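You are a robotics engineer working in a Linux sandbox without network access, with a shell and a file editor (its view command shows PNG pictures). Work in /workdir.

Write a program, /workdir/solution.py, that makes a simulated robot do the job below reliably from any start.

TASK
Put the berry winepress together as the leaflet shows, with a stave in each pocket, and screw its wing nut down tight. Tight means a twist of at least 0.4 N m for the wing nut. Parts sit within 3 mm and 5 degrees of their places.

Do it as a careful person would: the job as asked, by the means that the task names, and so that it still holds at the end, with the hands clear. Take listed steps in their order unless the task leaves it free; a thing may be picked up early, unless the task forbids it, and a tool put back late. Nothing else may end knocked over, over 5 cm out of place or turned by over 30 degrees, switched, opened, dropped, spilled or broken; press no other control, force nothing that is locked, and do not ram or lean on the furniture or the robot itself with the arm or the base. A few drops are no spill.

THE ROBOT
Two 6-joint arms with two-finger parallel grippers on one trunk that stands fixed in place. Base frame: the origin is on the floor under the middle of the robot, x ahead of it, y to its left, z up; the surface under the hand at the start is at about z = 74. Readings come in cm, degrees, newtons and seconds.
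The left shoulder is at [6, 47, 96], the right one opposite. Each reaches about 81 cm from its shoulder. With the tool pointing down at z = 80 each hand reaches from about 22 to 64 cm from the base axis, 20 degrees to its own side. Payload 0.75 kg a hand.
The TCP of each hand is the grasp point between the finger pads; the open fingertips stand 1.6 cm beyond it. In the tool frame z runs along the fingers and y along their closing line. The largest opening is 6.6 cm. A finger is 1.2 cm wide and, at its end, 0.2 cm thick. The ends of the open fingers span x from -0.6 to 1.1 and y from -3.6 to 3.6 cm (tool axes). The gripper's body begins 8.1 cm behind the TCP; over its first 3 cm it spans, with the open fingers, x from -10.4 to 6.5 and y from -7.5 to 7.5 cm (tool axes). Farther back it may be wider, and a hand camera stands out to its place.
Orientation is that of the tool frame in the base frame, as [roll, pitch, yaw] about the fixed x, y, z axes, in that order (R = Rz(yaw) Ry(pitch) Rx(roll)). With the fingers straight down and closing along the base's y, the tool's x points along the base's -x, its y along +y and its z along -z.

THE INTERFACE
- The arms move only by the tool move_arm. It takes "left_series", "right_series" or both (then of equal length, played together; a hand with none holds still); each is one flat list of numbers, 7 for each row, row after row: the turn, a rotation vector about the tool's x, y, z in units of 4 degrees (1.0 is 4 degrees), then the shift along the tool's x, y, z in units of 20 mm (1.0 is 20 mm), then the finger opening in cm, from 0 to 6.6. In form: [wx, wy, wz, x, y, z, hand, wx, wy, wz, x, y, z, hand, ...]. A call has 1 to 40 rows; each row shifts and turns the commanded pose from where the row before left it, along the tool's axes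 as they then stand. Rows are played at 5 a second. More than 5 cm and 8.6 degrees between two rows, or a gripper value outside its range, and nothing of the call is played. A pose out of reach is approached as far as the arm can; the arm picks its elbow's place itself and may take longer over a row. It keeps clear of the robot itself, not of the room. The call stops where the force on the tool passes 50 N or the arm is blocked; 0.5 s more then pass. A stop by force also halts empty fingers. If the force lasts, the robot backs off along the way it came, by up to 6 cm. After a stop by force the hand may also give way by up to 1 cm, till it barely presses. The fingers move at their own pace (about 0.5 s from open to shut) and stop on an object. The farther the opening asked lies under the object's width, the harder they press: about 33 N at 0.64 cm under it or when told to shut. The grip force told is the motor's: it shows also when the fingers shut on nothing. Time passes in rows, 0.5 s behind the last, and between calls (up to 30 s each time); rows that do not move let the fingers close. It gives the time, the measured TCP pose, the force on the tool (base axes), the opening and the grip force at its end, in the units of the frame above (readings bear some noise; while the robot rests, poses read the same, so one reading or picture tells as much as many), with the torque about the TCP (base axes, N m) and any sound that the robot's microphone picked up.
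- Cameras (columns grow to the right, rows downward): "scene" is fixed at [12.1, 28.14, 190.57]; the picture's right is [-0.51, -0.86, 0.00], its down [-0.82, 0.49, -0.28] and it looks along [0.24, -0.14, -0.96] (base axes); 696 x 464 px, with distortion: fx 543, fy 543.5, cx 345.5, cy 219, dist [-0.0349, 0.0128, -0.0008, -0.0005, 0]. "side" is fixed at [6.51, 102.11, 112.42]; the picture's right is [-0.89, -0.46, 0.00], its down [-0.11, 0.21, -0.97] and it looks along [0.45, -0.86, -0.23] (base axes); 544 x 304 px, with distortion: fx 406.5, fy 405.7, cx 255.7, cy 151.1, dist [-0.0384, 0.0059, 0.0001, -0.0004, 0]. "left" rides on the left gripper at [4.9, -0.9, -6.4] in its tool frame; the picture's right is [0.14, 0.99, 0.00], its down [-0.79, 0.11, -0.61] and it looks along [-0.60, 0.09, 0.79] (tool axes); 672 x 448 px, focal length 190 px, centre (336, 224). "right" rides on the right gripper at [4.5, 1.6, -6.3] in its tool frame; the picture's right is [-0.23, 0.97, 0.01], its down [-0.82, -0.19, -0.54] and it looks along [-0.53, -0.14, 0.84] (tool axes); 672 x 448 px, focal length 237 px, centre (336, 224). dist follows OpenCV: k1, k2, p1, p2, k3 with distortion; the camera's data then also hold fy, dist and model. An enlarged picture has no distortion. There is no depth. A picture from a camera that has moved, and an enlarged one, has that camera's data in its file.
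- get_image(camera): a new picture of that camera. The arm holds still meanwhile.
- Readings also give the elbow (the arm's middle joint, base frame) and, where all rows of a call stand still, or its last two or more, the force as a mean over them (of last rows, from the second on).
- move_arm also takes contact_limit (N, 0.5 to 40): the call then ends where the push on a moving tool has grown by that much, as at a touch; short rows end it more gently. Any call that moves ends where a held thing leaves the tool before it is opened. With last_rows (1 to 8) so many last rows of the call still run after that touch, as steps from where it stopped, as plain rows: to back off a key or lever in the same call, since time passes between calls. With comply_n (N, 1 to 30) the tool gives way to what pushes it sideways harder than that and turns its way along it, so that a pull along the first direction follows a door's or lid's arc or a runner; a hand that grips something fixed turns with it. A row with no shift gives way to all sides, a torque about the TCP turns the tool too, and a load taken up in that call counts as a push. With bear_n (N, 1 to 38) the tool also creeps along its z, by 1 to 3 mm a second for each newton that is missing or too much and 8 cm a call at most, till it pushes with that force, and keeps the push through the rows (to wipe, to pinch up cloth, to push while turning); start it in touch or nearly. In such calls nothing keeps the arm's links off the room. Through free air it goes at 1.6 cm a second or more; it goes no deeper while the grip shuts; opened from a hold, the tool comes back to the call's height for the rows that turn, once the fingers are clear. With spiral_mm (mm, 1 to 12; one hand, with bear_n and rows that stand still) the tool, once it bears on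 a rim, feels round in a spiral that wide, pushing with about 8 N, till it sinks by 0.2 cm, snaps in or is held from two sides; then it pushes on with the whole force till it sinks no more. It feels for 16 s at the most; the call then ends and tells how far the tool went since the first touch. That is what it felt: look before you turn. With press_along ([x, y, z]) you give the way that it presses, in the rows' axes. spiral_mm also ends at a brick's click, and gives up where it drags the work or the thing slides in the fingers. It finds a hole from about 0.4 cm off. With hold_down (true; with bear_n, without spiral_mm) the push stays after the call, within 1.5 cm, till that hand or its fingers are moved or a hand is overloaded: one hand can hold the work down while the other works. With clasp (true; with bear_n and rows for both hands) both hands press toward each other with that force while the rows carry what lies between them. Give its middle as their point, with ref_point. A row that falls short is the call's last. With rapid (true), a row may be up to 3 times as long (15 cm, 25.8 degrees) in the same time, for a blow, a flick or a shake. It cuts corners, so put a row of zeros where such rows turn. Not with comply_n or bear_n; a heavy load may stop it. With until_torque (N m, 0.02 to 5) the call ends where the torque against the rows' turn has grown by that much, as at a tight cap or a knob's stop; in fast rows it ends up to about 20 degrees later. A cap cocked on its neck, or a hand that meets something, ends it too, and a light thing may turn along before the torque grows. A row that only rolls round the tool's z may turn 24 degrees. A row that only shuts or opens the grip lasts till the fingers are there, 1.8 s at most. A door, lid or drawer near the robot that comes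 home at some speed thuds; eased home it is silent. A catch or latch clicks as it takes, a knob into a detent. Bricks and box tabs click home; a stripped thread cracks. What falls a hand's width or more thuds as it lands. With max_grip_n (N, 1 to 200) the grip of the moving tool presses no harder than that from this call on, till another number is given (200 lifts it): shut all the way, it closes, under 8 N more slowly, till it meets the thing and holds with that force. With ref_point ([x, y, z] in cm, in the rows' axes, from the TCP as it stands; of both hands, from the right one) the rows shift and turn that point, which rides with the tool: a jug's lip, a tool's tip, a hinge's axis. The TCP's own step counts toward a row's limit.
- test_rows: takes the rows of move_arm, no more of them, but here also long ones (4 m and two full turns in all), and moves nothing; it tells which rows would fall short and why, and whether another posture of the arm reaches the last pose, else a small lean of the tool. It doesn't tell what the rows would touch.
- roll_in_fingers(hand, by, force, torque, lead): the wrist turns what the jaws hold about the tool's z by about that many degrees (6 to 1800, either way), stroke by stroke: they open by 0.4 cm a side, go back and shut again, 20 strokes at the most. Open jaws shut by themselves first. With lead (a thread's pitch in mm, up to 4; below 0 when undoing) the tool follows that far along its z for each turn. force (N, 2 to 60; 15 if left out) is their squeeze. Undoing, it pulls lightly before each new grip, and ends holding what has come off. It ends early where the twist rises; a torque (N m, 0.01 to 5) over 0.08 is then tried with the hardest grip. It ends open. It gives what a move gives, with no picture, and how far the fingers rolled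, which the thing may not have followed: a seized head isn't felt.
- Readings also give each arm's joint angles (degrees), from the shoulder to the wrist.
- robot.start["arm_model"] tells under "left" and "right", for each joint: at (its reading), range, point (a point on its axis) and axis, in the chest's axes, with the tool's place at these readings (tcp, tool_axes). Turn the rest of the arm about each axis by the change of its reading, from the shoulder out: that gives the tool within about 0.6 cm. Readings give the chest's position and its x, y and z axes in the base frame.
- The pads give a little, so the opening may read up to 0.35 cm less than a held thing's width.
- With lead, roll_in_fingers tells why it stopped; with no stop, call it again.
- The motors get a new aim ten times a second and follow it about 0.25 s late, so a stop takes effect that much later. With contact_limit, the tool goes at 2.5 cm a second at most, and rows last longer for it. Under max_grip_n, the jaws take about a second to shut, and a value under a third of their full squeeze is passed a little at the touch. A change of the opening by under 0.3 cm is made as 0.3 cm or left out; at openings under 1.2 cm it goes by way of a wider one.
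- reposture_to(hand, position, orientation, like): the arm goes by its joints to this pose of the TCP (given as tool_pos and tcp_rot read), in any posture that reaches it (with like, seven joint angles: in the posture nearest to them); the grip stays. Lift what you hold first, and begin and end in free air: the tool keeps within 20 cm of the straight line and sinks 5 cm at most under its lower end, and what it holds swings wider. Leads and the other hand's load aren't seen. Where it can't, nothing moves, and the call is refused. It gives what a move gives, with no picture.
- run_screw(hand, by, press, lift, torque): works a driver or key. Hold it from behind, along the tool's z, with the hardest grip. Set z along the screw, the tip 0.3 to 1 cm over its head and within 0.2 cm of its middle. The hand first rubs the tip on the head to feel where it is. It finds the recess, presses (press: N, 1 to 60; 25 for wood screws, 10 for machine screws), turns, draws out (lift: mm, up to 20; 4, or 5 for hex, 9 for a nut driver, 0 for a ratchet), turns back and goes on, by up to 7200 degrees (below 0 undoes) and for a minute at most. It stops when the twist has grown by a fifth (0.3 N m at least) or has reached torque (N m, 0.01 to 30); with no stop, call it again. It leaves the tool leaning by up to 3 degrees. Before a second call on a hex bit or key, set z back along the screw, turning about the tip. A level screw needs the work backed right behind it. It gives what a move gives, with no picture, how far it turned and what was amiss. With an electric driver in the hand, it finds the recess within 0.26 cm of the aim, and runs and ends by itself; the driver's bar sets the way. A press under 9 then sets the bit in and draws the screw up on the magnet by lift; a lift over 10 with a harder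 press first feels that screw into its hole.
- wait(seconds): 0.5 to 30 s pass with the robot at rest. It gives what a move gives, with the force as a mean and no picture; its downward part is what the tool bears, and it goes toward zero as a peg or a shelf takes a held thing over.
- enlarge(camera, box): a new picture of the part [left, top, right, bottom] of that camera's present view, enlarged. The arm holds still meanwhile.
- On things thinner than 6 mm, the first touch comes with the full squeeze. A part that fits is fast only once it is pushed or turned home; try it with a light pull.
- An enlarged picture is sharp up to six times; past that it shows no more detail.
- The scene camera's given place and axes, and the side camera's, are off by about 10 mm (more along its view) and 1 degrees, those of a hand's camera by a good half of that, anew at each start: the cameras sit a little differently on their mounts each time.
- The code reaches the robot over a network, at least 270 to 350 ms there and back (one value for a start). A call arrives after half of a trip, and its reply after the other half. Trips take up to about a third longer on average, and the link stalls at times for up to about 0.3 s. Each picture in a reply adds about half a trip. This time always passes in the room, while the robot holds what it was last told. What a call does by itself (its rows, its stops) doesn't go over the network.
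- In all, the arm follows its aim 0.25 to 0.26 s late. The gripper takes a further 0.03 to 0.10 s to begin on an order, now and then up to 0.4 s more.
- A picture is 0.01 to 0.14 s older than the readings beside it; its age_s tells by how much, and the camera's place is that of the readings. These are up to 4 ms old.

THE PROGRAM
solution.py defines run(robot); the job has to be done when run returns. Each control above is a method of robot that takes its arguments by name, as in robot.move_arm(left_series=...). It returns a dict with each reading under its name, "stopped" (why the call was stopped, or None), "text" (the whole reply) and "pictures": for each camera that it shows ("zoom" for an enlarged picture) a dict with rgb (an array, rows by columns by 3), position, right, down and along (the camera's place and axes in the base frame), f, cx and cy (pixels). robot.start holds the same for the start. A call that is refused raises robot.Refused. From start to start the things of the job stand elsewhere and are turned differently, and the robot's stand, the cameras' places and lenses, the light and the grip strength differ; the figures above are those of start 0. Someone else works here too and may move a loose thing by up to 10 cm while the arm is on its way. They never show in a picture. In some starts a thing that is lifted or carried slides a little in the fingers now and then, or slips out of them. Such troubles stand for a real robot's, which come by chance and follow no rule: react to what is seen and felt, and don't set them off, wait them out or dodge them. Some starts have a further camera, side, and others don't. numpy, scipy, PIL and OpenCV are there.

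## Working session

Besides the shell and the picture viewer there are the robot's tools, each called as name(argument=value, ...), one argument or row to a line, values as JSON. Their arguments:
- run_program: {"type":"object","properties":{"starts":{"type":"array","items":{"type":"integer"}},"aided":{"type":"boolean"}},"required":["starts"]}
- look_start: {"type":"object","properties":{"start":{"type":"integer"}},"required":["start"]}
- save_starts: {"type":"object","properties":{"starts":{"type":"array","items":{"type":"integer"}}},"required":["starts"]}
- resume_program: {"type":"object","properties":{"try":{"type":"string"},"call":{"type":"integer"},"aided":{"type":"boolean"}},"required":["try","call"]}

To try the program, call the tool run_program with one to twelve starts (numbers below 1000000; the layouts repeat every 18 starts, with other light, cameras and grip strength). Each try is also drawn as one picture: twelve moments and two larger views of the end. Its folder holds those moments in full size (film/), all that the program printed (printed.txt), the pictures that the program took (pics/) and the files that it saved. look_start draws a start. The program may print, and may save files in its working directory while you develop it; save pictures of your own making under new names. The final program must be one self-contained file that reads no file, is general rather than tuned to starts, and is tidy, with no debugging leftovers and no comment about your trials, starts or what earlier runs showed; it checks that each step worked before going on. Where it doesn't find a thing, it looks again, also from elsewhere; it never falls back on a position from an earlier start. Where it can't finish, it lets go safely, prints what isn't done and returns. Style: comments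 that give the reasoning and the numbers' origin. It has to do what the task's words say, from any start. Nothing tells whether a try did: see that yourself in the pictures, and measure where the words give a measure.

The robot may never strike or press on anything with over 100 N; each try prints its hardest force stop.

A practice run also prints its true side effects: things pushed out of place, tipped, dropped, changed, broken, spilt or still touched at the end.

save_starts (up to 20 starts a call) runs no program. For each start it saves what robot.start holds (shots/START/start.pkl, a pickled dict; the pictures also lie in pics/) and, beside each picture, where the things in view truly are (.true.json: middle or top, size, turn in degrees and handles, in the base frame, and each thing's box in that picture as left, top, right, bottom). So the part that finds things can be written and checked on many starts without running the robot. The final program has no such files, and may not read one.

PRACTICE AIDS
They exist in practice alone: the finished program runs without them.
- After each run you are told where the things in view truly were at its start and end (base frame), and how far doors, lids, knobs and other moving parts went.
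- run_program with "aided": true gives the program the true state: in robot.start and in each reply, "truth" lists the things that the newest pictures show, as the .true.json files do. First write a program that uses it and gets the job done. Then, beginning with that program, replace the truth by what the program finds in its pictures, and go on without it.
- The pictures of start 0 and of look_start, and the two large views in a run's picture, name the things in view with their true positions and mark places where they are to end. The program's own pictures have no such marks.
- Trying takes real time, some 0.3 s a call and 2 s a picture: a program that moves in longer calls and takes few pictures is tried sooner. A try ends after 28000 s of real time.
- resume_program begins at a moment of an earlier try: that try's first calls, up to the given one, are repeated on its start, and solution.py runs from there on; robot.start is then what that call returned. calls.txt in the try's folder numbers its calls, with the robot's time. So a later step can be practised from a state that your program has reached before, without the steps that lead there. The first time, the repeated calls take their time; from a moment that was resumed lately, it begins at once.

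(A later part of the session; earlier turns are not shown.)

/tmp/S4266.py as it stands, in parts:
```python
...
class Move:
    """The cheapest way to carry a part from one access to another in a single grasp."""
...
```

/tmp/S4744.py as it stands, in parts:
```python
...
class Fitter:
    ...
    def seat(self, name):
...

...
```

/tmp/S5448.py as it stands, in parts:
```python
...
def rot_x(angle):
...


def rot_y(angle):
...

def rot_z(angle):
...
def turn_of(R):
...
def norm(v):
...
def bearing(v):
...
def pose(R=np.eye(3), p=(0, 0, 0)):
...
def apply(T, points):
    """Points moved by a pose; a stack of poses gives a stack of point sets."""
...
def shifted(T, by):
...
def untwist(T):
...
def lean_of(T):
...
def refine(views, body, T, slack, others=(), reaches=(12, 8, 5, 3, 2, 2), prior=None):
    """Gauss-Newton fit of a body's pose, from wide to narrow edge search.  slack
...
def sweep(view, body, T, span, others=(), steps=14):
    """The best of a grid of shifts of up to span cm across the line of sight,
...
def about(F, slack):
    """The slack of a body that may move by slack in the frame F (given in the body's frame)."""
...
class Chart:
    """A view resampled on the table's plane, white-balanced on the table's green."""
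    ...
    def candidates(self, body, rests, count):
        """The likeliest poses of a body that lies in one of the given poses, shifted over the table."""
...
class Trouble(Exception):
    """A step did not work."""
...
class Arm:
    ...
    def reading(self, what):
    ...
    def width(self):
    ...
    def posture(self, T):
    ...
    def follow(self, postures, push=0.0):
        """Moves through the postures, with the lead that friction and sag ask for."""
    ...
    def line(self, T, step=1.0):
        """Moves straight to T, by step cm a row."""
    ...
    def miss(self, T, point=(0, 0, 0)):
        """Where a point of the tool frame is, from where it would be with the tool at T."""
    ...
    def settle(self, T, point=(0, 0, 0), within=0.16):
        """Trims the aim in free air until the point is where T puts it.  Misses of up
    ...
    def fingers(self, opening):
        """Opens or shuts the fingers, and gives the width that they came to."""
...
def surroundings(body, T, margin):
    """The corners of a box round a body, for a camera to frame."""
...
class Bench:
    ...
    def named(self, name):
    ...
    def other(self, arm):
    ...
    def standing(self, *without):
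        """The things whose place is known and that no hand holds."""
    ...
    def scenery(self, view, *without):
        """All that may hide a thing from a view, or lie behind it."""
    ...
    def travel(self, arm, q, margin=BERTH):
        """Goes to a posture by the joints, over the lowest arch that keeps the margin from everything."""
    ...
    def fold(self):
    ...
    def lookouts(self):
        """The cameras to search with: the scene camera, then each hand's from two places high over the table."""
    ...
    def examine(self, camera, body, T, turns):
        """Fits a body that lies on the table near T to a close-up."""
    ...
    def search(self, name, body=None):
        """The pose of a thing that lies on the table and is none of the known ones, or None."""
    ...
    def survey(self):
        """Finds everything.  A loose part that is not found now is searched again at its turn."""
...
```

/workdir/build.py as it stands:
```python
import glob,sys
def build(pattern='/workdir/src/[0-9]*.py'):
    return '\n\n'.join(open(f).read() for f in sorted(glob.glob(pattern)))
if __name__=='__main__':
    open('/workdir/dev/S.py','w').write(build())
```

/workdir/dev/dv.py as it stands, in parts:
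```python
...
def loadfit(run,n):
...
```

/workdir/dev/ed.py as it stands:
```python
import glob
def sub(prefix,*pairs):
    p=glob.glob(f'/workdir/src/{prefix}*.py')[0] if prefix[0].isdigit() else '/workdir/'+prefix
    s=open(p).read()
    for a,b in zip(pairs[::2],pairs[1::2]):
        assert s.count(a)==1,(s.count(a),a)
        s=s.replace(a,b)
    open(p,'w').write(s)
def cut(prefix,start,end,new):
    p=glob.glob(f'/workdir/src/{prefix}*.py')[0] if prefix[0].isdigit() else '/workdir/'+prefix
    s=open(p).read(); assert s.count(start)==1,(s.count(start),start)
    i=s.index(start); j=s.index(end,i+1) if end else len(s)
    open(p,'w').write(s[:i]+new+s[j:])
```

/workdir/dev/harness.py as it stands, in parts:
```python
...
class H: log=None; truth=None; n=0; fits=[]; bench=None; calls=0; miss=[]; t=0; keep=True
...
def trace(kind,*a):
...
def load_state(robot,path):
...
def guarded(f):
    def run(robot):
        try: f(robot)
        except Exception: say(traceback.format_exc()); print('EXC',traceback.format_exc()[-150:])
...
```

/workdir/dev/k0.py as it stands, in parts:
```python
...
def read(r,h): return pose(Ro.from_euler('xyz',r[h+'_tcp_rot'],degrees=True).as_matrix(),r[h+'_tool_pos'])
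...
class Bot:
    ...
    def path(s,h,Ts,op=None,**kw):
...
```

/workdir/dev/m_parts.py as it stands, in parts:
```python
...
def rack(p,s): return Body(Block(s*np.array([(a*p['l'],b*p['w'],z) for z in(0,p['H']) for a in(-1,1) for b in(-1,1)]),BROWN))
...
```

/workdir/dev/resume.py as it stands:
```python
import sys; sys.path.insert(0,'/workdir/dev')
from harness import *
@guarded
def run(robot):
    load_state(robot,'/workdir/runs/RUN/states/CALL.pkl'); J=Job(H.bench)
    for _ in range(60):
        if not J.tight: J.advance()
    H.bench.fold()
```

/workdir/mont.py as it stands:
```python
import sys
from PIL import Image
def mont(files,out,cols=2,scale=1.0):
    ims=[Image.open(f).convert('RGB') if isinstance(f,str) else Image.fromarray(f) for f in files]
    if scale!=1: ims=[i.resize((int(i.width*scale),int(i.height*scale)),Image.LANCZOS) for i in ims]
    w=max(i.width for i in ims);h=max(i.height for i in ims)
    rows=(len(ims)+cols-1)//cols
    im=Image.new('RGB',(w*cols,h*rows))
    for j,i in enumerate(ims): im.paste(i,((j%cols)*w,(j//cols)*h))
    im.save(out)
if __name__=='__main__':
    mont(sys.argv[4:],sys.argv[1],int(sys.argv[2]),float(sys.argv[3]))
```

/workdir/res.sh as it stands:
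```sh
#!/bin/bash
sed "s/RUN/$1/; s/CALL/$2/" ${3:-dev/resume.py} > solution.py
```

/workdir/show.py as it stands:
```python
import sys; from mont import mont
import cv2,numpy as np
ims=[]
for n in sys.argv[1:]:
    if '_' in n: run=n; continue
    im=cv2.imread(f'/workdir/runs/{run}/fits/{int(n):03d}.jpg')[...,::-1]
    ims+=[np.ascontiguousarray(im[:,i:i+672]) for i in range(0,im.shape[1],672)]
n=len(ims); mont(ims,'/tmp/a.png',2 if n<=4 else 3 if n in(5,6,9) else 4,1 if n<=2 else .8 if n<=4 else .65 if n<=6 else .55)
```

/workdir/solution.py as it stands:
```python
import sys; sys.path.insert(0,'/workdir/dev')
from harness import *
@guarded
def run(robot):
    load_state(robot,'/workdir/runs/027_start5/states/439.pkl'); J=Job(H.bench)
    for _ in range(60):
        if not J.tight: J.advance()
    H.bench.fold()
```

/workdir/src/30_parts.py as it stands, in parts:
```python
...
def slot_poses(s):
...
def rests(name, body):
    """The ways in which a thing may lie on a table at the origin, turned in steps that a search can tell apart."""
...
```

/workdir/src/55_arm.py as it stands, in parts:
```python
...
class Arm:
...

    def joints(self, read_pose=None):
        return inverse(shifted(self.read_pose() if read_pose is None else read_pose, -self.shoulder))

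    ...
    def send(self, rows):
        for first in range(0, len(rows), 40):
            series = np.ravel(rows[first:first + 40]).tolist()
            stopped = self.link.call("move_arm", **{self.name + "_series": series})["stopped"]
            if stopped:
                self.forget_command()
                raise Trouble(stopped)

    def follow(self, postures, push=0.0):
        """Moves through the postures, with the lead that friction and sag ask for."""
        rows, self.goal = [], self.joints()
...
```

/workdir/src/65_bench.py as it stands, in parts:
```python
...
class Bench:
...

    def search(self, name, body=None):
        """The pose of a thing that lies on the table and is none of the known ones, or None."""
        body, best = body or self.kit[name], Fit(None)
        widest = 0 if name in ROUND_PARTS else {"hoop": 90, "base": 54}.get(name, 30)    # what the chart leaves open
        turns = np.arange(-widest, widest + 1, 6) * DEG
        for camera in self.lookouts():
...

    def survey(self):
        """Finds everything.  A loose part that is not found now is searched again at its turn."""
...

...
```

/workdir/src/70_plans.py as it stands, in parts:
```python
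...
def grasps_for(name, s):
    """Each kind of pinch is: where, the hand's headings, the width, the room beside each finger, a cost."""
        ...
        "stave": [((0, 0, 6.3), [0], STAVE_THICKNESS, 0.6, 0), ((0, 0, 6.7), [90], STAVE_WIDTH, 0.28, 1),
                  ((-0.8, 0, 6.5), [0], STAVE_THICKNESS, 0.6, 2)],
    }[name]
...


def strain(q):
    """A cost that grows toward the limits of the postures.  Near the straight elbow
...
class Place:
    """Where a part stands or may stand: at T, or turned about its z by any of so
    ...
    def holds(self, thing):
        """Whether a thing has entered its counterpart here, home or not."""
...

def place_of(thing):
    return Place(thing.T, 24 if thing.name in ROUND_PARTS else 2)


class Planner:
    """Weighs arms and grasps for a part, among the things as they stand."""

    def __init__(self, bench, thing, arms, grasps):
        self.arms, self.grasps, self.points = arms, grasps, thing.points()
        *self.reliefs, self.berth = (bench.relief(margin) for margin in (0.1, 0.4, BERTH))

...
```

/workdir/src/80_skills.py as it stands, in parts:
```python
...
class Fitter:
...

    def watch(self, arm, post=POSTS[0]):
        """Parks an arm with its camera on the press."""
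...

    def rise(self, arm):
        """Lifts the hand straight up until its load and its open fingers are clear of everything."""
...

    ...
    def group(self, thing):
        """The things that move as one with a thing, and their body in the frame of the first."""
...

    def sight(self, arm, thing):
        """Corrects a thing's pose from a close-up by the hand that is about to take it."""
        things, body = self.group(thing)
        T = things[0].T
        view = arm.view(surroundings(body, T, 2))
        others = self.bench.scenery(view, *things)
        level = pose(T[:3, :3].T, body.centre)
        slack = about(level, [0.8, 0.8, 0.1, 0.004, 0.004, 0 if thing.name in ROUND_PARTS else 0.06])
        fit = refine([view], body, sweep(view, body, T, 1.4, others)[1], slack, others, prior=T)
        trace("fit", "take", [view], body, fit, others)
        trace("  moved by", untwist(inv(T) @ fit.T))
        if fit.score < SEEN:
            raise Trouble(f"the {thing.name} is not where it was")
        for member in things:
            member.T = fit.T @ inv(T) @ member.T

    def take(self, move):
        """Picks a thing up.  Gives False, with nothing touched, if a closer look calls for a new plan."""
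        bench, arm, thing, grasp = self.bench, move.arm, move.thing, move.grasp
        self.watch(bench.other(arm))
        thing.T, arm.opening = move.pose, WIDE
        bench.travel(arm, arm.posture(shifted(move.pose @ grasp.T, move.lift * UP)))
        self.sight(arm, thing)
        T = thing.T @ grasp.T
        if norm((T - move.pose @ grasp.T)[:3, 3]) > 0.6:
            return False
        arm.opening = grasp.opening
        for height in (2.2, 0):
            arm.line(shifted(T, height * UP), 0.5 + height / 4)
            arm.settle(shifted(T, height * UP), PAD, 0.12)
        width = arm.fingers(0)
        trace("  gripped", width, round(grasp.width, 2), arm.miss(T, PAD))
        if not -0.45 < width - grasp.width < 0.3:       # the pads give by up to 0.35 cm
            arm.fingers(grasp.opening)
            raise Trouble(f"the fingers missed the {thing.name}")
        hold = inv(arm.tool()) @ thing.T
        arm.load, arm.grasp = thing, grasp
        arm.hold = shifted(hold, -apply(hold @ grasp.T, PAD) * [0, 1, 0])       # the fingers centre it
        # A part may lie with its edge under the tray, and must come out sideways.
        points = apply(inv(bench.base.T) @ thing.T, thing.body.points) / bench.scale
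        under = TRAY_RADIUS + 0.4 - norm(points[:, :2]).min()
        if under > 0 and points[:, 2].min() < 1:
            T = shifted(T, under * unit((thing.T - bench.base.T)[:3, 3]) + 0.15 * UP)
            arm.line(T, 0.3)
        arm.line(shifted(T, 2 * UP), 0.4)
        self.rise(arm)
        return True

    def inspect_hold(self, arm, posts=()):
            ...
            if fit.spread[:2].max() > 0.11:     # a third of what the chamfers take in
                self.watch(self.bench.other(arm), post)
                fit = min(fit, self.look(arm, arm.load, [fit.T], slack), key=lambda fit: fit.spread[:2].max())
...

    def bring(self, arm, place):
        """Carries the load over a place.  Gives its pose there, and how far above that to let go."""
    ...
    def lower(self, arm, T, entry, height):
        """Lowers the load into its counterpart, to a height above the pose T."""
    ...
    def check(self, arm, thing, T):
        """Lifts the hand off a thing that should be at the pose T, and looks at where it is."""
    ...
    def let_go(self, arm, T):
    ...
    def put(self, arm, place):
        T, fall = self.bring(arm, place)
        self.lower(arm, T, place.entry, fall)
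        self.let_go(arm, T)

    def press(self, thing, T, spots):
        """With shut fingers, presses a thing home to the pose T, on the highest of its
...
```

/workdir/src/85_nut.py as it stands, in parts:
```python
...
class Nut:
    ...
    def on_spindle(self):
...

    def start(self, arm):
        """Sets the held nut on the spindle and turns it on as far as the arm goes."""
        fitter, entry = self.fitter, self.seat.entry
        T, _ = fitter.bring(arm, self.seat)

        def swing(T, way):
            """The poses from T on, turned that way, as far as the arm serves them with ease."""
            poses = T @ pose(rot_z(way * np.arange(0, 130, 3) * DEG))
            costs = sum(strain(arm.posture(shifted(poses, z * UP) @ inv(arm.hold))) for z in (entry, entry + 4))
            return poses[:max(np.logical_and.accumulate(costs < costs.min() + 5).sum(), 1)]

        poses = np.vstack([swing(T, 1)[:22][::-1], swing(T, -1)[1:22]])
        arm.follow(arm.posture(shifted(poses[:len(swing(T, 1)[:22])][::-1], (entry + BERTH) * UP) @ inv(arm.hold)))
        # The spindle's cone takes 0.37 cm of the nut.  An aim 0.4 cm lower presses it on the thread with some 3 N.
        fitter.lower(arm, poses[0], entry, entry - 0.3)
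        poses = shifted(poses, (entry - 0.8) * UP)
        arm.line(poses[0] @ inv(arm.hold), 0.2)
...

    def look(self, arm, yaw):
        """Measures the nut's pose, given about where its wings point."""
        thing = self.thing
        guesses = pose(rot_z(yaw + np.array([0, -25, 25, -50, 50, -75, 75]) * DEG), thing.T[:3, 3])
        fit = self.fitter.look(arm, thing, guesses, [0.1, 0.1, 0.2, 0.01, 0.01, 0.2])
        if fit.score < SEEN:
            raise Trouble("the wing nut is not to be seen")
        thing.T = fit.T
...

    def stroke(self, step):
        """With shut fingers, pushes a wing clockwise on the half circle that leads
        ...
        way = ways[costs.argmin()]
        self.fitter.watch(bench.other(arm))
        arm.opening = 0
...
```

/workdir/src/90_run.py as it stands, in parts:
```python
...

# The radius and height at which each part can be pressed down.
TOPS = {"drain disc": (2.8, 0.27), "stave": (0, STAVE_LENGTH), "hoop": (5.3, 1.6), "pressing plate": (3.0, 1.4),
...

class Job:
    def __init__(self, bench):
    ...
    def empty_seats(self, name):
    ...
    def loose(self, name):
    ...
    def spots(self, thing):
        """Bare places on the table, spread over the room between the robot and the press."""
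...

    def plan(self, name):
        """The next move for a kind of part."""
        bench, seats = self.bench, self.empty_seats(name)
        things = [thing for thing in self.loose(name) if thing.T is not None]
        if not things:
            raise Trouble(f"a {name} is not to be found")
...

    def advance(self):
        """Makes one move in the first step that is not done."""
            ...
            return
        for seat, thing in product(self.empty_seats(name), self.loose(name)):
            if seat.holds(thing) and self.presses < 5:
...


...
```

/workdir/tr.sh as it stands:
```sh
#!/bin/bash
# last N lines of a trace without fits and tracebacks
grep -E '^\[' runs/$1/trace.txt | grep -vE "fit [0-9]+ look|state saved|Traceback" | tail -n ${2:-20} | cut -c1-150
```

```bash
cd /workdir && ./tr.sh 030_start5 90 | grep -v "fit [0-9]* take\|moved by"; ls runs/030_start5/states; tail -3 runs/030_start5/calls.txt | cut -c1-100
```

```text
[440] PLAN hoop 0 1.6 left (0, 24, 0, 0.5, 0) 
[449]    settle 2 [0.   0.   0.19] [0.02 0.05 0.09]
[449]   gripped 0.57 0.51 [ 0.01 -0.04  0.03]
[451]   travel left crowding 0.1 (9, 25)
[454]   slid [-0.04  0.02 -0.09 -0.22 -0.23  0.29] 0.6 [0.03 0.04 0.03]
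[454]   over place: lift 8.1 fall 0.00
[460]    settle 4 [ 0.    0.13 -0.22] [ 0.06  0.11 -0.12]
[460]   slid [ 0.04 -0.01 -0.01 -0.17 -0.03 -0.09] 0.6 [0.03 0.04 0.04]
[461]   down 0.24 [-0.    0.04  0.75] [-3.6, 2.6, 6.8]
[462]   down -0.51 [ 0.08 -0.    0.54] [-2.8, 0.1, 13.4]
[465]   slid [-0.    0.03 -0.02  0.64  0.14  0.18] 0.66 [0.04 0.04 0.04]
[470]   sits [-0.31 -0.09  0.23 -0.24 -1.9  -1.7 ] 0.64
[470] PRESS hoop right -3.6 [ 4.16 -3.31  3.42] [ 0.48  0.18 -0.39]
[478]    settle 2 [-0.06  0.07  0.3 ] [-0.05  0.06  0.1 ]
[478]   pressed 3 [-0.11 -0.04 -0.1 ] [0.2, 2.8, 5.0]
[479]   pressed 8 [-0.07 -0.08 -0.15] [-13.4, -13.3, 1.6]
[480]   pressed 13 [ 0.24 -0.32 -0.37] [-12.5, -12.5, 7.8]
[481]   pressed 13 [ 0.41 -0.04 -0.53] [-16.5, -16.3, 7.0]
[482]   pressed 0 [ 0.57  0.2  -0.34] [-8.4, -9.1, 0.8]
[486]   sits [-0.33  0.    0.12  0.77 -1.38 -0.89] 0.69
[486] PRESS hoop left -1.9 [4.29 3.   3.3 ] [ 0.33  0.06 -0.27]
[493]    settle 1 [ 0.02 -0.05  0.27] [ 0.02 -0.05  0.27]
[493]   pressed 3 [-0.09  0.11 -0.18] [2.3, -2.2, 4.7]
[494]   pressed 8 [-0.1   0.11 -0.33] [-11.0, 11.0, 2.9]
[495]   pressed 13 [-0.05  0.16 -0.64] [-13.7, 13.6, 3.2]
[496]   pressed 13 [ 0.08  0.16 -0.64] [-11.5, 10.3, 4.6]
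[497]   pressed 0 [ 0.31  0.   -0.42] [0.8, -0.9, -5.3]
[501]   sits [-0.29  0.26  0.04  0.08 -0.28 -0.55] 0.67
[501] PRESS hoop left 0.4 [-3.34  4.91  3.02] [ 0.22 -0.31 -0.03]
[505]    settle 2 [-0.09 -0.18  0.22] [-0.04 -0.08  0.07]
[505]   pressed 3 [-0.05  0.03 -0.18] [2.1, -2.3, 4.5]
[506]   pressed 8 [-0.07  0.07 -0.18] [12.7, -15.8, 0.8]
[507]   pressed 13 [-0.01  0.01 -0.2 ] [-14.1, 13.8, 5.9]
[508]   pressed 13 [ 0.05 -0.07 -0.2 ] [-15.6, 16.8, 6.7]
[509]   pressed 0 [ 0.22 -0.27 -0.11] [-9.5, 9.6, 0.6]
[513]   sits [-0.18  0.09  0.02  0.16 -0.42 -0.33] 0.69
[513] PLAN pressing plate 0 2.0 right (0, 33, 0, 3.7, 0) 
[523]    settle 3 [0.01 0.02 0.03] [0.08 0.08 0.  ]
[523]   gripped 3.59 3.7 [ 0.08  0.08 -0.  ]
[525]   travel right crowding 0.0 (9, 30)
[528]   slid [-0.06 -0.01  0.03 -0.18  0.36  0.12] 0.81 [0.04 0.03 0.03]
[528]   over place: lift 10.9 fall 0.28
[532]    settle 2 [-0.02  0.03 -0.04] [ 0.07 -0.05 -0.05]
[532]   slid [ 0.04 -0.    0.02 -0.07  0.06  0.05] 0.82 [0.04 0.03 0.03]
[533]   down 8.19 [-0.01  0.03  8.3 ] [2.3, 1.4, 6.2]
[534]   down 6.59 [-0.05  0.06  6.65] [2.5, 1.7, 5.8]
[535]   down 4.99 [-0.02  0.05  5.03] [2.2, 2.0, 5.3]
[536]   down 3.39 [-0.06  0.    3.43] [2.2, 1.1, 5.8]
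[537]   down 1.79 [-0.    0.03  1.94] [3.1, 1.8, 4.9]
[538]   down 0.19 [-0.04  0.05  0.3 ] [2.4, 2.7, 4.6]
[540]   slid [ 0.04 -0.02 -0.02  0.11  0.53 -0.05] 0.53 [0.09 0.06 0.05]
[545]   sits [-0.03 -0.    0.   -0.13 -0.31 -0.  ] 0.58
[545] PLAN spacer block 0 1.6 right (0, 33, 0, 5.3, 0) 
[550]    settle 2 [ 0.07 -0.01  0.08] [-0.   -0.06 -0.05]
[550]   gripped 5.07 5.35 [ 0.04 -0.06 -0.05]
[556]   slid [ 0.01 -0.01 -0.   -0.28  0.32  0.18] 0.84 [0.04 0.04 0.03]
[556]   over place: lift 7.2 fall 0.00
[560]    settle 2 [0.03 0.03 0.17] [-0.02  0.02  0.15]
[560]   slid [ 0.03  0.01 -0.04 -0.15  0.12  0.1 ] 0.79 [0.04 0.04 0.03]
[561]   down 4.49 [-0.14  0.01  4.56] [0.9, 2.7, 5.5]
[562]   down 2.89 [0.06 0.06 3.06] [2.6, 2.8, 5.1]
[563]   down 1.29 [-0.03  0.03  1.48] [3.0, 2.3, 6.3]
[564]   down -0.19 [-0.08  0.07  0.02] [1.8, 0.9, 4.8]
[566]   slid [-0.01  0.01  0.06  0.33 -0.21 -0.21] 0.43 [0.05 0.05 0.04]
[571]   sits [-0.03  0.03  0.05 -0.45 -0.05  0.  ] 0.48
[571] PLAN thrust collar 0 1.9 right (0, 33, 0, 3.3, 0) 
440.pkl
470.pkl
486.pkl
501.pkl
513.pkl
545.pkl
571.pkl
572 1279.3 s move_arm
573 1281.0 s move_arm
574 1281.4 s enlarge
```

```bash
cd /workdir && grep "fit .* hoop" runs/030_start5/trace.txt | cut -c1-90; cat > /tmp/v.py <<'EOF'
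import sys; sys.path.insert(0,'/workdir/dev')
from dv import *
ims=[]
for n in (2,4):
    d=loadfit('030_start5',n); ims+=[(255*(v.rgb/255.)**.7).astype(np.uint8) for v in d['views']]
mont(ims,'/tmp/a.png',2,1)
EOF
python /tmp/v.py
```

```text
[446]   fit 1 take hoop 0.68 312 [31.52  0.63 74.64] yaw 14.3 lean 0.0 sd [0.05 0.04 0.05]
[454]   fit 2 look hoop 0.60 544 [48.38  0.01 92.96] yaw -4.9 lean 0.8 sd [0.03 0.04 0.03]
[460]   fit 3 look hoop 0.60 538 [48.42  0.06 86.82] yaw -4.7 lean 0.6 sd [0.03 0.04 0.04]
[465]   fit 4 look hoop 0.66 483 [48.38 -0.03 85.93] yaw -5.2 lean 0.5 sd [0.04 0.04 0.04]
[470]   fit 5 look hoop 0.64 723 [48.07 -0.11 85.35] yaw -6.6 lean 1.9 sd [0.03 0.04 0.04]
[486]   fit 6 look hoop 0.69 623 [48.05 -0.01 85.25] yaw -5.8 lean 1.6 sd [0.03 0.04 0.03]
[501]   fit 7 look hoop 0.67 623 [48.12  0.24 85.16] yaw -5.5 lean 0.3 sd [0.03 0.04 0.04]
[513]   fit 8 look hoop 0.69 830 [48.22  0.07 85.15] yaw -5.2 lean 0.4 sd [0.03 0.04 0.03]
```

View /tmp/a.png

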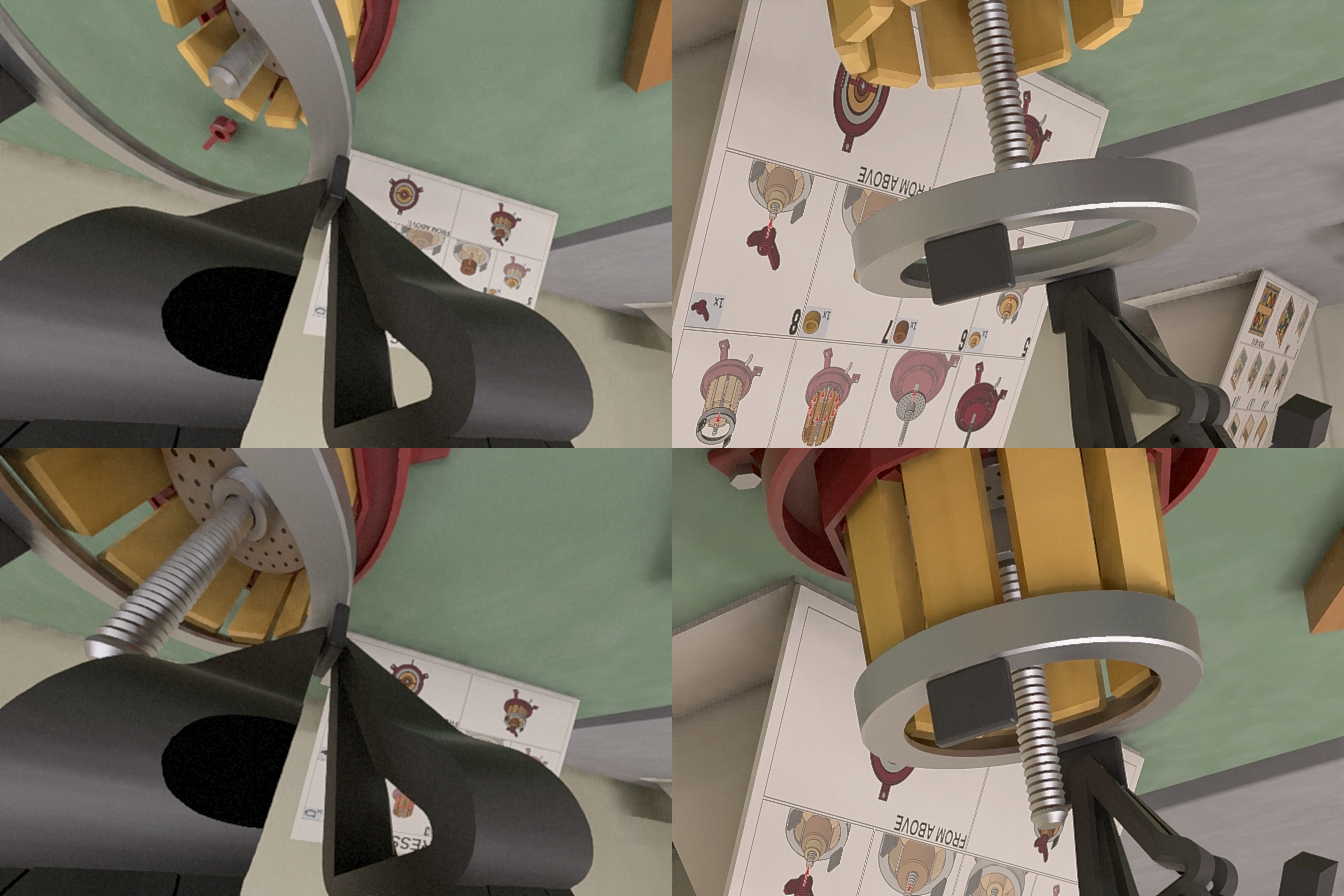

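```bash
cd /workdir && cp src/80_skills.py /tmp/80_press_version.py && cat > /tmp/e3.py <<'EOF'
import sys; sys.path.insert(0,'/workdir/dev')
from ed import *
sub('80','''    def take(self, move):
        """Picks a thing up.  Gives''','''    def grip(self, move):
        """Grips a thing.  Gives''',
'''the fingers centre it
        # A part may lie with its edge under the tray, and must come out sideways.
''','''the fingers centre it
        return True

    def lift(self, arm):
        """Lifts the load.  If it lies with its edge under the tray, it comes out sideways first."""
        bench, thing, T = self.bench, arm.load, arm.tool(arm.goal)
''','''        self.rise(arm)
        return True
''','''        self.rise(arm)
''')
cut('80','    def press(self',None,'''    def press(self, arm, place):
        """Presses home a load that has stuck short of its seat."""
        T = min(place.poses[place.costs == 0], key=lambda T: norm(turn_of(inv(T) @ arm.load.T)))
        tool = T @ inv(arm.hold)
        for push in (0, 8, 16, 0):      # the hoop, which fits tightest, goes home under 7 to 15 N
            arm.follow([arm.posture(tool)], push)
            trace("  pressed", push, arm.miss(tool, PAD), arm.miss(tool, arm.hold[:3, 3]), arm.reading("force"))
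        arm.settle(tool, arm.hold[:3, 3], 0.12)
        self.let_go(arm, T)
''')
cut('90','''# The radius and height at which''','class Job','\n')
cut('90','''        for seat, thing in product(self.empty''','def run(','''        stuck = [pair for pair in product(self.empty_seats(name), self.loose(name)) if Place.holds(*pair)]
        # What four pushes have not brought home is taken out and put in anew.
        self.presses = self.presses + 1 if stuck and self.presses < 4 else 0
        move = self.plan_press(*stuck[0]) if self.presses else self.plan(name)
        if not np.isfinite(move.cost):
            if name != "wing nut":
                raise Trouble(f"no hand can bring the {name} to its place")
            self.nut.stroke(8)      # far out, it can be gripped only with its wings in line with the arm
        elif self.fitter.grip(move):
            if self.presses:
                self.fitter.press(move.arm, move.place)
                return
            self.fitter.lift(move.arm)
            if move.place is self.nut.seat:
                self.nut.start(move.arm)
            else:
                self.fitter.put(move.arm, move.place)


''')
sub('90','''    def advance(self):''','''    def plan_press(self, seat, thing):
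        """The grip on a stuck part, at the side that stands highest."""
        bench, moves = self.bench, []
        planner = Planner(bench, thing, bench.arms, grasps_for(thing.name, bench.scale))
        for T in place_of(thing).poses:
            access = planner.access(Place(T, 1), True)
            for (a, g), cost in np.ndenumerate(access.cost):
                grasp = planner.grasps[g]
                higher = T[2, :2] @ apply(grasp.T, PAD)[:2]
                moves.append(Move(cost + grasp.cost - 20 * higher, thing, bench.arms[a], grasp, T, access.lift[a, g], seat))
        move = min(moves, key=lambda move: move.cost)
        trace("PRESS", thing.name, "%.1f" % move.cost, move.arm.name, move.grasp.tag, apply(inv(seat.T) @ move.pose @ move.grasp.T, PAD))
        return move

    def advance(self):''')
EOF
python /tmp/e3.py; ./res.sh 030_start5 470; python - <<'EOF'
s=open('/workdir/solution.py').read().replace("if not J.tight: J.advance()","if J.empty_seats('hoop'): J.advance()").replace("    H.bench.fold()\n","")
open('/workdir/solution.py','w').write(s)
EOF
```

```text
(no output)
```

resume_program(
  try="030_start5",
  call=470,
  aided=true,
)

```text
start 5: the program ran to its end; ended at 1091 s after 25 calls; force stops 0; side effects: none; picture: runs/031_start5/film.png
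truly, at the start (base frame, cm): stave middle [42.0, 32.0, 79.4], turned 58.0 degrees; stave middle [39.9, 28.5, 79.4], turned 58.0 degrees; stave middle [37.7, 25.0, 79.4], turned 58.0 degrees; stave middle [35.5, 21.5, 79.4], turned 58.0 degrees; stave middle [33.4, 18.0, 79.4], turned 59.0 degrees; stave middle [44.6, -13.3, 79.4], turned 71.0 degrees; stave middle [43.1, -17.1, 79.4], turned 70.0 degrees; stave middle [41.7, -21.0, 79.4], turned 73.0 degrees; stave middle [40.3, -24.8, 79.4], turned 70.0 degrees; stave middle [38.8, -28.7, 79.4], turned -113.0 degrees; drain disc middle [43.6, 46.8, 75.4], turned -24.0 degrees; pressing plate middle [54.0, -42.3, 76.3], turned 171.0 degrees; spacer block middle [43.0, -44.0, 75.8], turned -61.0 degrees; thrust collar middle [62.3, -40.8, 75.1], turned 28.0 degrees; hoop middle [31.5, 0.8, 76.3], turned -76.0 degrees; wing nut middle [65.6, -10.6, 76.2], turned -43.0 degrees
truly, at the end (base frame, cm): stave middle [43.3, -1.1, 82.1], turned 103.0 degrees; stave middle [53.2, 1.3, 82.1], turned 103.0 degrees; stave middle [48.8, 5.2, 82.1], turned -5.0 degrees; stave middle [51.7, 3.9, 82.1], turned -41.0 degrees; stave middle [45.0, -3.8, 82.1], turned -41.0 degrees; stave middle [48.0, -5.0, 82.1], turned -5.0 degrees; stave middle [43.7, 2.1, 82.1], turned 67.0 degrees; stave middle [51.1, -4.3, 82.1], turned 31.0 degrees; stave middle [53.1, -1.9, 82.1], turned -113.0 degrees; stave middle [45.7, 4.5, 82.1], turned 31.0 degrees; drain disc middle [48.4, 0.1, 81.1], turned 32.0 degrees; pressing plate middle [54.0, -42.3, 76.3], turned 171.0 degrees; spacer block middle [43.0, -44.0, 75.8], turned -61.0 degrees; thrust collar middle [62.3, -40.8, 75.1], turned 28.0 degrees; hoop middle [48.3, 0.2, 86.8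], turned -95.0 degrees; wing nut middle [65.6, -10.6, 76.2], turned -43.0 degrees
```

```bash
cd /workdir && ./tr.sh 031_start5 60
```

```text
[471] PRESS hoop 0.5 right (180, 33, 0, 0.5, 0) [-0.58 -6.04  3.19]
[477]   fit 1 take hoop 0.81 266 [47.97 -0.19 85.4 ] yaw 173.0 lean 1.9 sd [0.06 0.04 0.05]
[477]   moved by [ 0.09  0.1   0.05 -0.   -0.   -0.01]
[481]    settle 3 [0.01 0.04 0.17] [-0.06 -0.02 -0.04]
[481]   gripped 0.57 0.51 [-0.06  0.   -0.04]
[482]   pressed 0 [-0.17  0.1   0.33] [-0.16  0.1   0.33] [-15.0, -14.4, 5.2]
[483]   pressed 8 [-0.16  0.1   0.32] [-0.15  0.1   0.32] [-1.4, 1.5, 10.2]
[484]   pressed 16 [-0.14  0.09  0.18] [-0.15  0.1   0.19] [3.1, 7.3, 14.3]
[485]   pressed 0 [-0.11  0.1   0.15] [-0.14  0.09  0.14] [-14.6, -17.4, 1.1]
[495]    settle 5 [-0.14  0.09  0.14] [-0.14  0.08  0.1 ]
[495]   sits [ 0.05 -0.07  0.04  0.15  0.1  -0.14] 0.71
```

```bash
cd /workdir && cat > /tmp/e4.py <<'EOF'
import sys; sys.path.insert(0,'/workdir/dev')
from ed import *
sub('55','''                raise Trouble(stopped)
''','''                raise Trouble(stopped)
            if self.has_lost_load():
                raise Trouble(f"the {self.load.name} slipped out of the fingers")
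''','''    def joints(self''','''    def has_lost_load(self):
        return self.load is not None and self.width() < self.grasp.width / 2

    def joints(self''')
cut('65','    def search(self','    def survey','''    def search(self, name, body=None, nests=()):
        """The pose of a thing that is none of the known ones, in one of the nests or on the table; else None."""
        body, best = body or self.kit[name], Fit(None)
        widest = 0 if name in ROUND_PARTS else {"hoop": 90, "base": 54}.get(name, 30)    # what the chart leaves open
        turns = np.arange(-widest, widest + 1, 6) * DEG
        for camera in self.lookouts():
            view = camera.view()
            chart = Chart(view, self.table, self.scenery(view))
            for T in [*nests, *chart.candidates(body, rests(name, body), 6)]:
                best = max(best, self.examine(camera, body, T, turns), key=lambda fit: fit.score)
                if best.score > FOUND + 0.1:
                    break
            if best.score > FOUND:
                break
        return best.T if best.score > SEEN else None

''')
cut('70','def place_of','class Planner','''def place_of(thing):
    place = Place(thing.T, 24 if thing.name in ROUND_PARTS else 2)
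    if thing.name == "stave" and lean_of(thing.T) > 20 * DEG:      # either end may become its foot
        flip = pose(rot_x(np.pi), 2 * thing.body.centre)
        place.poses, place.costs = np.vstack([place.poses, place.poses @ flip]), np.zeros(4)
    return place


''')
sub('70','''[0], STAVE_THICKNESS, 0.6, 2)],''','''[0], STAVE_THICKNESS, 0.6, 2), ((0, -0.8, 5.9), [90], STAVE_WIDTH, 0.6, 4)],''')
cut('80','    def watch(self','    def rise','''    def watch(self, arm, T, post=POSTS[0]):
        """Parks an arm with its camera on the pose T."""
        place = post * np.sign(arm.shoulder)
        sight = T[:3, 3] - place
        tilt = np.arctan2(norm(sight[:2]), -sight[2])
        q = np.clip(arm.posture(pose(rot_z(bearing(sight)) @ rot_y(np.pi - tilt), place)), LOWEST, HIGHEST)
        worker = apply(self.bench.other(arm).tool(), np.outer([0, -HAND], UP))
        if norm(q - arm.goal) > 0.3 and norm(worker - place).min() > 26:      # each hand is 13 cm round
            self.bench.travel(arm, q, 3)
            arm.fingers(WIDE)

''')
cut('80','    def sight(self','        arm.opening = grasp.opening','''    def sight(self, arm, thing):
        """Corrects a thing's pose from a close-up by the hand that is about to take it.
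        Gives False if it was not there and had to be searched for."""
        things, body = self.group(thing)
        T = things[0].T
        within = [inv(T) @ member.T for member in things]
        view = arm.view(surroundings(body, T, 2))
        others = self.bench.scenery(view, *things)
        level = pose(T[:3, :3].T, body.centre)
        slack = about(level, [0.8, 0.8, 0.1, 0.004, 0.004, 0 if thing.name in ROUND_PARTS else 0.06])
        fit = refine([view], body, sweep(view, body, T, 1.4, others)[1], slack, others, prior=T)
        trace("fit", "take", [view], body, fit, others)
        trace("  moved by", untwist(inv(T) @ fit.T))
        for member in things:
            member.T = None
        T = fit.T if fit.score > SEEN else self.bench.search(things[0].name, body)
        if T is None:
            raise Trouble(f"the {thing.name} is not where it was")
        for member, place in zip(things, within):
            member.T = T @ place
        return fit.score > SEEN

    def grip(self, move):
        """Grips a thing.  Gives False, with nothing touched, if a closer look calls for a new plan."""
        bench, arm, thing, grasp = self.bench, move.arm, move.thing, move.grasp
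        self.watch(bench.other(arm), move.place.T)
        thing.T, arm.opening = move.pose, WIDE
        bench.travel(arm, arm.posture(shifted(move.pose @ grasp.T, move.lift * UP)))
        if move.place.holds(thing):
            self.check(arm, thing, thing.T)
        elif not self.sight(arm, thing):
            return False
        T = thing.T @ grasp.T
        if norm((T - move.pose @ grasp.T)[:3, 3]) > 0.6:
            return False
''')
sub('80','self.watch(self.bench.other(arm), post)','self.watch(self.bench.other(arm), fit.T, post)',
'self.lower(arm, T, place.entry, fall)','self.lower(arm, T, place.entry, fall if place.entry else -0.3)      # on the table, until it touches',
'''        arm.settle(tool, arm.hold[:3, 3], 0.12)
''','')
cut('85','    def start(self','    def look(','''    def start(self, arm):
        """Sets the held nut on the spindle, whose cone takes 0.37 cm of it, and turns
        it on under a light push, as far as the arm goes with ease."""
        fitter, entry = self.fitter, self.seat.entry
        poses = shifted(fitter.bring(arm, self.seat)[0], (entry - 0.37) * UP) @ pose(rot_z(np.arange(45, -61, -3) * DEG))
        costs = sum(strain(arm.posture(shifted(poses, z * UP) @ inv(arm.hold))) for z in (0, 4))
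        poses = poses[costs < costs.min() + 5]
        arm.line(shifted(poses[0], 2 * UP) @ inv(arm.hold))
        fitter.lower(arm, shifted(poses[0], -UP), 1.55, 0.8)
        postures = arm.posture(poses @ inv(arm.hold))
        arm.follow(postures, 4)
        arm.follow(postures[-1:])
        trace("  nut turned", (arm.tool() @ arm.hold - poses[0])[:3, 3], len(poses) * 3)
        fitter.let_go(arm, poses[-1])

''')
import re
p='/workdir/src/85_nut.py'; s=open(p).read().replace('self.fitter.watch(bench.other(arm))','self.fitter.watch(bench.other(arm), self.thing.T)'); open(p,'w').write(s)
sub('90','''        things = [thing for thing in self.loose(name) if thing.T is not None]
''','''        for thing in bench.named(name):
            if thing.T is None:
                self.find(thing)
        things = [thing for thing in self.loose(name) if thing.T is not None]
''','''    def plan(self, name):''','''    def find(self, thing):
        """Searches for a lost part.  It may have fallen into a seat, or back into its rack.
        In a seat it is taken to stand high, so that it gets looked at and pressed home."""
        bench = self.bench
        nests = [shifted(seat.T, 0.3 * UP) for seat in self.empty_seats(thing.name)]
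        if thing.name == "stave":
            nests += [T for rack in bench.standing() if rack.name == "rack" for T in rack.T @ slot_poses(bench.scale)]
        taken = np.array([other.T[:3, 3] for other in bench.standing()])
        thing.T = bench.search(thing.name, nests=[T for T in nests if norm(taken - T[:3, 3]).min() > 0.7])

    def set_down(self, arm):
        """Stands a load on the table, if need be without seeing how it is held."""
        thing, planner = arm.load, Planner(self.bench, arm.load, [arm], [arm.grasp])
        spot = min(self.spots(thing), key=lambda spot: planner.access(spot, False).cost.min())
        try:
            self.fitter.put(arm, spot)
        except Trouble:
            if arm.load is not None and not arm.has_lost_load():
                tool = planner.access(spot, False).pose[0, 0] @ arm.grasp.T
                self.bench.travel(arm, arm.posture(shifted(tool, 8 * UP)))
                arm.line(tool)
                arm.fingers(WIDE)
            arm.load = thing.T = None

    def free_hands(self):
        """After a step that did not work: leaves both hands empty, open and clear of everything."""
        for arm in self.bench.arms:
            if arm.has_lost_load():
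                arm.load.T, arm.load = None, None
            if arm.load is not None:
                self.fitter.rise(arm)
                self.set_down(arm)
            elif arm.opening == 0:
                arm.fingers(arm.width() + 0.6)
            self.fitter.rise(arm)
            arm.fingers(WIDE)

    def plan(self, name):''')
cut('90','def run(robot)',None,'''    def work(self):
        """Goes on through troubles.  The job takes 17 moves if all goes well."""
        troubles, troubled = 0, False
        for _ in range(90):
            try:
                if troubled:
                    self.free_hands()
                self.advance()
                troubled = False
            except Trouble as trouble:
                trace("TROUBLE", trouble)
                troubles, troubled = troubles + 1, True
                if troubles > 5:
                    raise
            if self.tight:
                return
        raise Trouble("the parts do not stay in their places")


def run(robot):
    bench = Bench(robot)
    bench.survey()
    Job(bench).work()
    bench.fold()
''')
sub('90','''move.place)


    def work''','''move.place)

    def work''')
EOF
python /tmp/e4.py; cat > dev/resume.py <<'EOF'
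import sys; sys.path.insert(0,'/workdir/dev')
from harness import *
@guarded
def run(robot):
    load_state(robot,'/workdir/runs/RUN/states/CALL.pkl'); Job(H.bench).work()
    H.bench.fold()
EOF
./res.sh 030_start5 571; python -c "import solution"
```

```text
(no output)
```

resume_program(
  try="030_start5",
  call=571,
  aided=true,
)

```text
start 5: the program ran to its end; ended at 1527 s after 111 calls; force stops 0; side effects: none; picture: runs/032_start5/film.png
truly, at the start (base frame, cm): stave middle [42.0, 32.0, 79.4], turned 58.0 degrees; stave middle [39.9, 28.5, 79.4], turned 58.0 degrees; stave middle [37.7, 25.0, 79.4], turned 58.0 degrees; stave middle [35.5, 21.5, 79.4], turned 58.0 degrees; stave middle [33.4, 18.0, 79.4], turned 59.0 degrees; stave middle [44.6, -13.3, 79.4], turned 71.0 degrees; stave middle [43.1, -17.1, 79.4], turned 70.0 degrees; stave middle [41.7, -21.0, 79.4], turned 73.0 degrees; stave middle [40.3, -24.8, 79.4], turned 70.0 degrees; stave middle [38.8, -28.7, 79.4], turned -113.0 degrees; drain disc middle [43.6, 46.8, 75.4], turned -24.0 degrees; pressing plate middle [54.0, -42.3, 76.3], turned 171.0 degrees; spacer block middle [43.0, -44.0, 75.8], turned -61.0 degrees; thrust collar middle [62.3, -40.8, 75.1], turned 28.0 degrees; hoop middle [31.5, 0.8, 76.3], turned -76.0 degrees; wing nut middle [65.6, -10.6, 76.2], turned -43.0 degrees
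truly, at the end (base frame, cm): stave middle [43.3, -1.1, 82.1], turned 103.0 degrees; stave middle [53.4, 1.2, 82.1], turned 103.0 degrees; stave middle [48.8, 5.3, 82.1], turned -5.0 degrees; stave middle [51.8, 4.0, 82.1], turned -41.0 degrees; stave middle [45.0, -3.8, 82.1], turned -41.0 degrees; stave middle [47.9, -5.0, 82.1], turned -4.0 degrees; stave middle [43.7, 2.1, 82.1], turned 67.0 degrees; stave middle [50.9, -4.2, 82.1], turned 31.0 degrees; stave middle [53.0, -1.9, 82.1], turned -113.0 degrees; stave middle [45.8, 4.4, 82.1], turned 31.0 degrees; drain disc middle [48.4, 0.1, 81.1], turned 32.0 degrees; pressing plate middle [48.3, 0.1, 83.9], turned -44.0 degrees; spacer block middle [48.3, 0.1, 87.1], turned 85.0 degrees; thrust collar middle [48.4, 0.2, 89.1], turned 110.0 degrees; hoop middle [48.2, 0.2, 86.7], turned -95.0 degrees; wing nut middle [67.7, -10.3, 76.2], turned -117.0 degrees
EXC ^^^^^^^^^^^
  File "/tmp/S5738.py", line 1585, in look
    raise Trouble("the wing nut is not to be seen")
dv.Trouble: the wing nut is not to be seen
```

```bash
cd /workdir && ./tr.sh 032_start5 300 | grep -v "fit [0-9]* take\|moved by\|settle" | head -120
```

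```text
[572] PLAN thrust collar 0 1.9 right (0, 33, 0, 3.3, 0) 
[580]   fit 2 examine thrust collar 0.96 131 [ 57.91 -32.98  74.38] yaw -0.0 lean 0.0 sd [0.34 0.39 0.91]
[580] PLAN thrust collar 0 1.8 right (0, 33, 0, 3.3, 0) 
[591]   gripped 3.15 3.29 [-0.07 -0.06 -0.09]
[597]   slid [ 0.    0.01 -0.04 -0.16  0.66  0.1 ] 0.53 [0.07 0.04 0.04]
[597]   over place: lift 4.5 fall 0.00
[601]   slid [-0.01 -0.01  0.03 -0.19 -0.31  0.12] 0.66 [0.05 0.04 0.03]
[602]   down 1.81 [-0.09 -0.09  1.66] [-6.9, -8.1, 0.5]
[603]   down 0.21 [-0.05  0.06  0.33] [1.2, 1.8, 5.8]
[604]   down -0.11 [-0.01  0.04  0.02] [1.5, 1.9, 6.7]
[606]   slid [-0.03 -0.01  0.05  0.05  0.35 -0.03] 0.42 [0.06 0.04 0.04]
[611]   sits [ 0.04 -0.01 -0.01 -0.22  0.45 -0.  ] 0.61
[611] PLAN wing nut 0 inf left (0, 0, 0, 3.1, 0) 
[614]   push 72 lag 0.0 force 25
[615]   push 16 lag 0.8 force 21
[619] TROUBLE the wing nut is not to be seen
[623] PLAN wing nut 0 inf left (0, 0, 0, 3.1, 0) 
[626]   push 70 lag -1.6 force 26
[627]   push 16 lag 0.5 force 32
[631] TROUBLE the wing nut is not to be seen
[635] PLAN wing nut 0 inf left (0, 0, 0, 3.1, 0) 
[639]   push 71 lag -0.2 force 26
[640]   push 17 lag 2.5 force 30
[644] TROUBLE the wing nut is not to be seen
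[648] PLAN wing nut 0 inf left (0, 0, 0, 3.1, 0) 
[651]   push 71 lag -0.3 force 26
[652]   push 15 lag 0.2 force 21
[656] TROUBLE the wing nut is not to be seen
[660] PLAN wing nut 0 inf left (0, 0, 0, 3.1, 0) 
[663]   push 69 lag -2.6 force 26
[664]   push 15 lag -0.4 force 30
[668] TROUBLE the wing nut is not to be seen
[672] PLAN wing nut 0 inf left (0, 0, 0, 3.1, 0) 
[677]   push 71 lag -0.5 force 25
[678]   push 15 lag 0.3 force 31
[682] TROUBLE the wing nut is not to be seen
```

```bash
cd /workdir && cat > /tmp/e5.py <<'EOF'
import sys; sys.path.insert(0,'/workdir/dev')
from ed import *
sub('85','''        thing = self.thing
        guesses''','''        thing, free = self.thing, not self.on_spindle()
        guesses''','''        fit = self.fitter.look(arm, thing, guesses, [0.1, 0.1, 0.2, 0.01, 0.01, 0.2])
        if fit.score < SEEN:
''','''        fit = self.fitter.look(arm, thing, guesses, [0.1 + free, 0.1 + free, 0.2, 0.01, 0.01, 0.2])
        if fit.score < SEEN:
            thing.T = None
''')
EOF
python /tmp/e5.py; ./res.sh 032_start5 611; grep "fit .* look wing" runs/032_start5/trace.txt | head -2; python show.py 032_start5 8
```

```text
[619]   fit 8 look wing nut 0.02 325 [ 65.62 -10.69  74.73] yaw 47.2 lean 0.0 sd [0.09 0.07 0.09]
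[631]   fit 9 look wing nut 0.03 360 [ 65.62 -10.68  74.69] yaw 106.0 lean 0.0 sd [0.07 0.07 0.09]
```

View /tmp/a.png

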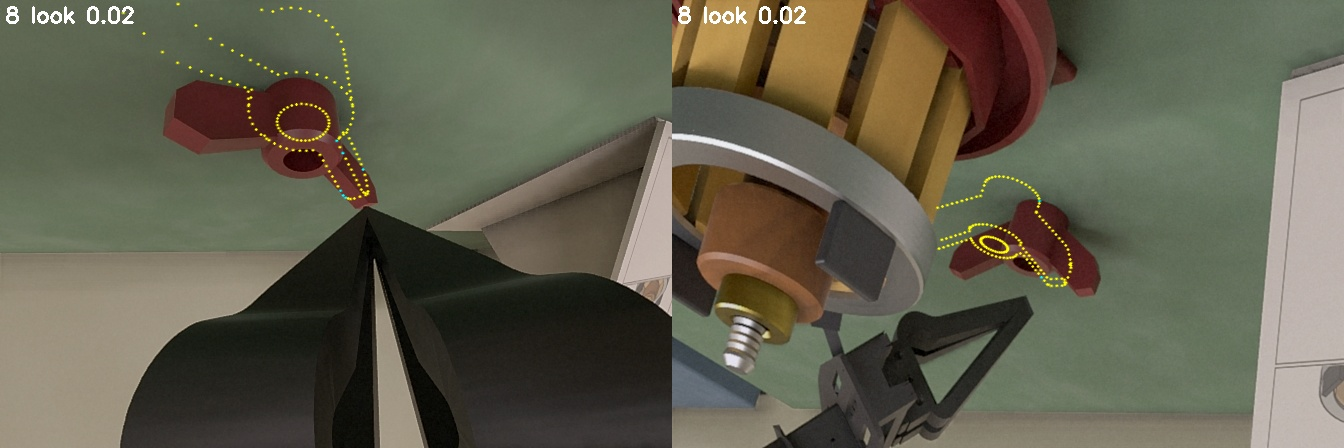

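resume_program(
  try="032_start5",
  call=611,
  aided=true,
)

```text
start 5: the program ran to its end; ended at 1879 s after 248 calls; force stops 0; side effects: none; picture: runs/033_start5/film.png
truly, at the start (base frame, cm): stave middle [42.0, 32.0, 79.4], turned 58.0 degrees; stave middle [39.9, 28.5, 79.4], turned 58.0 degrees; stave middle [37.7, 25.0, 79.4], turned 58.0 degrees; stave middle [35.5, 21.5, 79.4], turned 58.0 degrees; stave middle [33.4, 18.0, 79.4], turned 59.0 degrees; stave middle [44.6, -13.3, 79.4], turned 71.0 degrees; stave middle [43.1, -17.1, 79.4], turned 70.0 degrees; stave middle [41.7, -21.0, 79.4], turned 73.0 degrees; stave middle [40.3, -24.8, 79.4], turned 70.0 degrees; stave middle [38.8, -28.7, 79.4], turned -113.0 degrees; drain disc middle [43.6, 46.8, 75.4], turned -24.0 degrees; pressing plate middle [54.0, -42.3, 76.3], turned 171.0 degrees; spacer block middle [43.0, -44.0, 75.8], turned -61.0 degrees; thrust collar middle [62.3, -40.8, 75.1], turned 28.0 degrees; hoop middle [31.5, 0.8, 76.3], turned -76.0 degrees; wing nut middle [65.6, -10.6, 76.2], turned -43.0 degrees
truly, at the end (base frame, cm): stave middle [43.3, -1.1, 82.1], turned 103.0 degrees; stave middle [53.4, 1.2, 82.1], turned 103.0 degrees; stave middle [48.8, 5.3, 82.1], turned -5.0 degrees; stave middle [51.8, 4.0, 82.1], turned -41.0 degrees; stave middle [45.0, -3.8, 82.1], turned -41.0 degrees; stave middle [47.9, -5.0, 82.1], turned -4.0 degrees; stave middle [43.7, 2.1, 82.1], turned 67.0 degrees; stave middle [50.9, -4.2, 82.1], turned 31.0 degrees; stave middle [53.0, -1.9, 82.1], turned -113.0 degrees; stave middle [45.8, 4.4, 82.1], turned 31.0 degrees; drain disc middle [48.4, 0.1, 81.1], turned 32.0 degrees; pressing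 plate middle [48.3, 0.1, 83.9], turned -44.0 degrees; spacer block middle [48.3, 0.1, 87.1], turned 85.0 degrees; thrust collar middle [48.4, 0.2, 89.0], turned 110.0 degrees; hoop middle [48.2, 0.2, 86.7], turned -95.0 degrees; wing nut middle [48.4, 0.1, 91.4], turned 36.0 degrees
```

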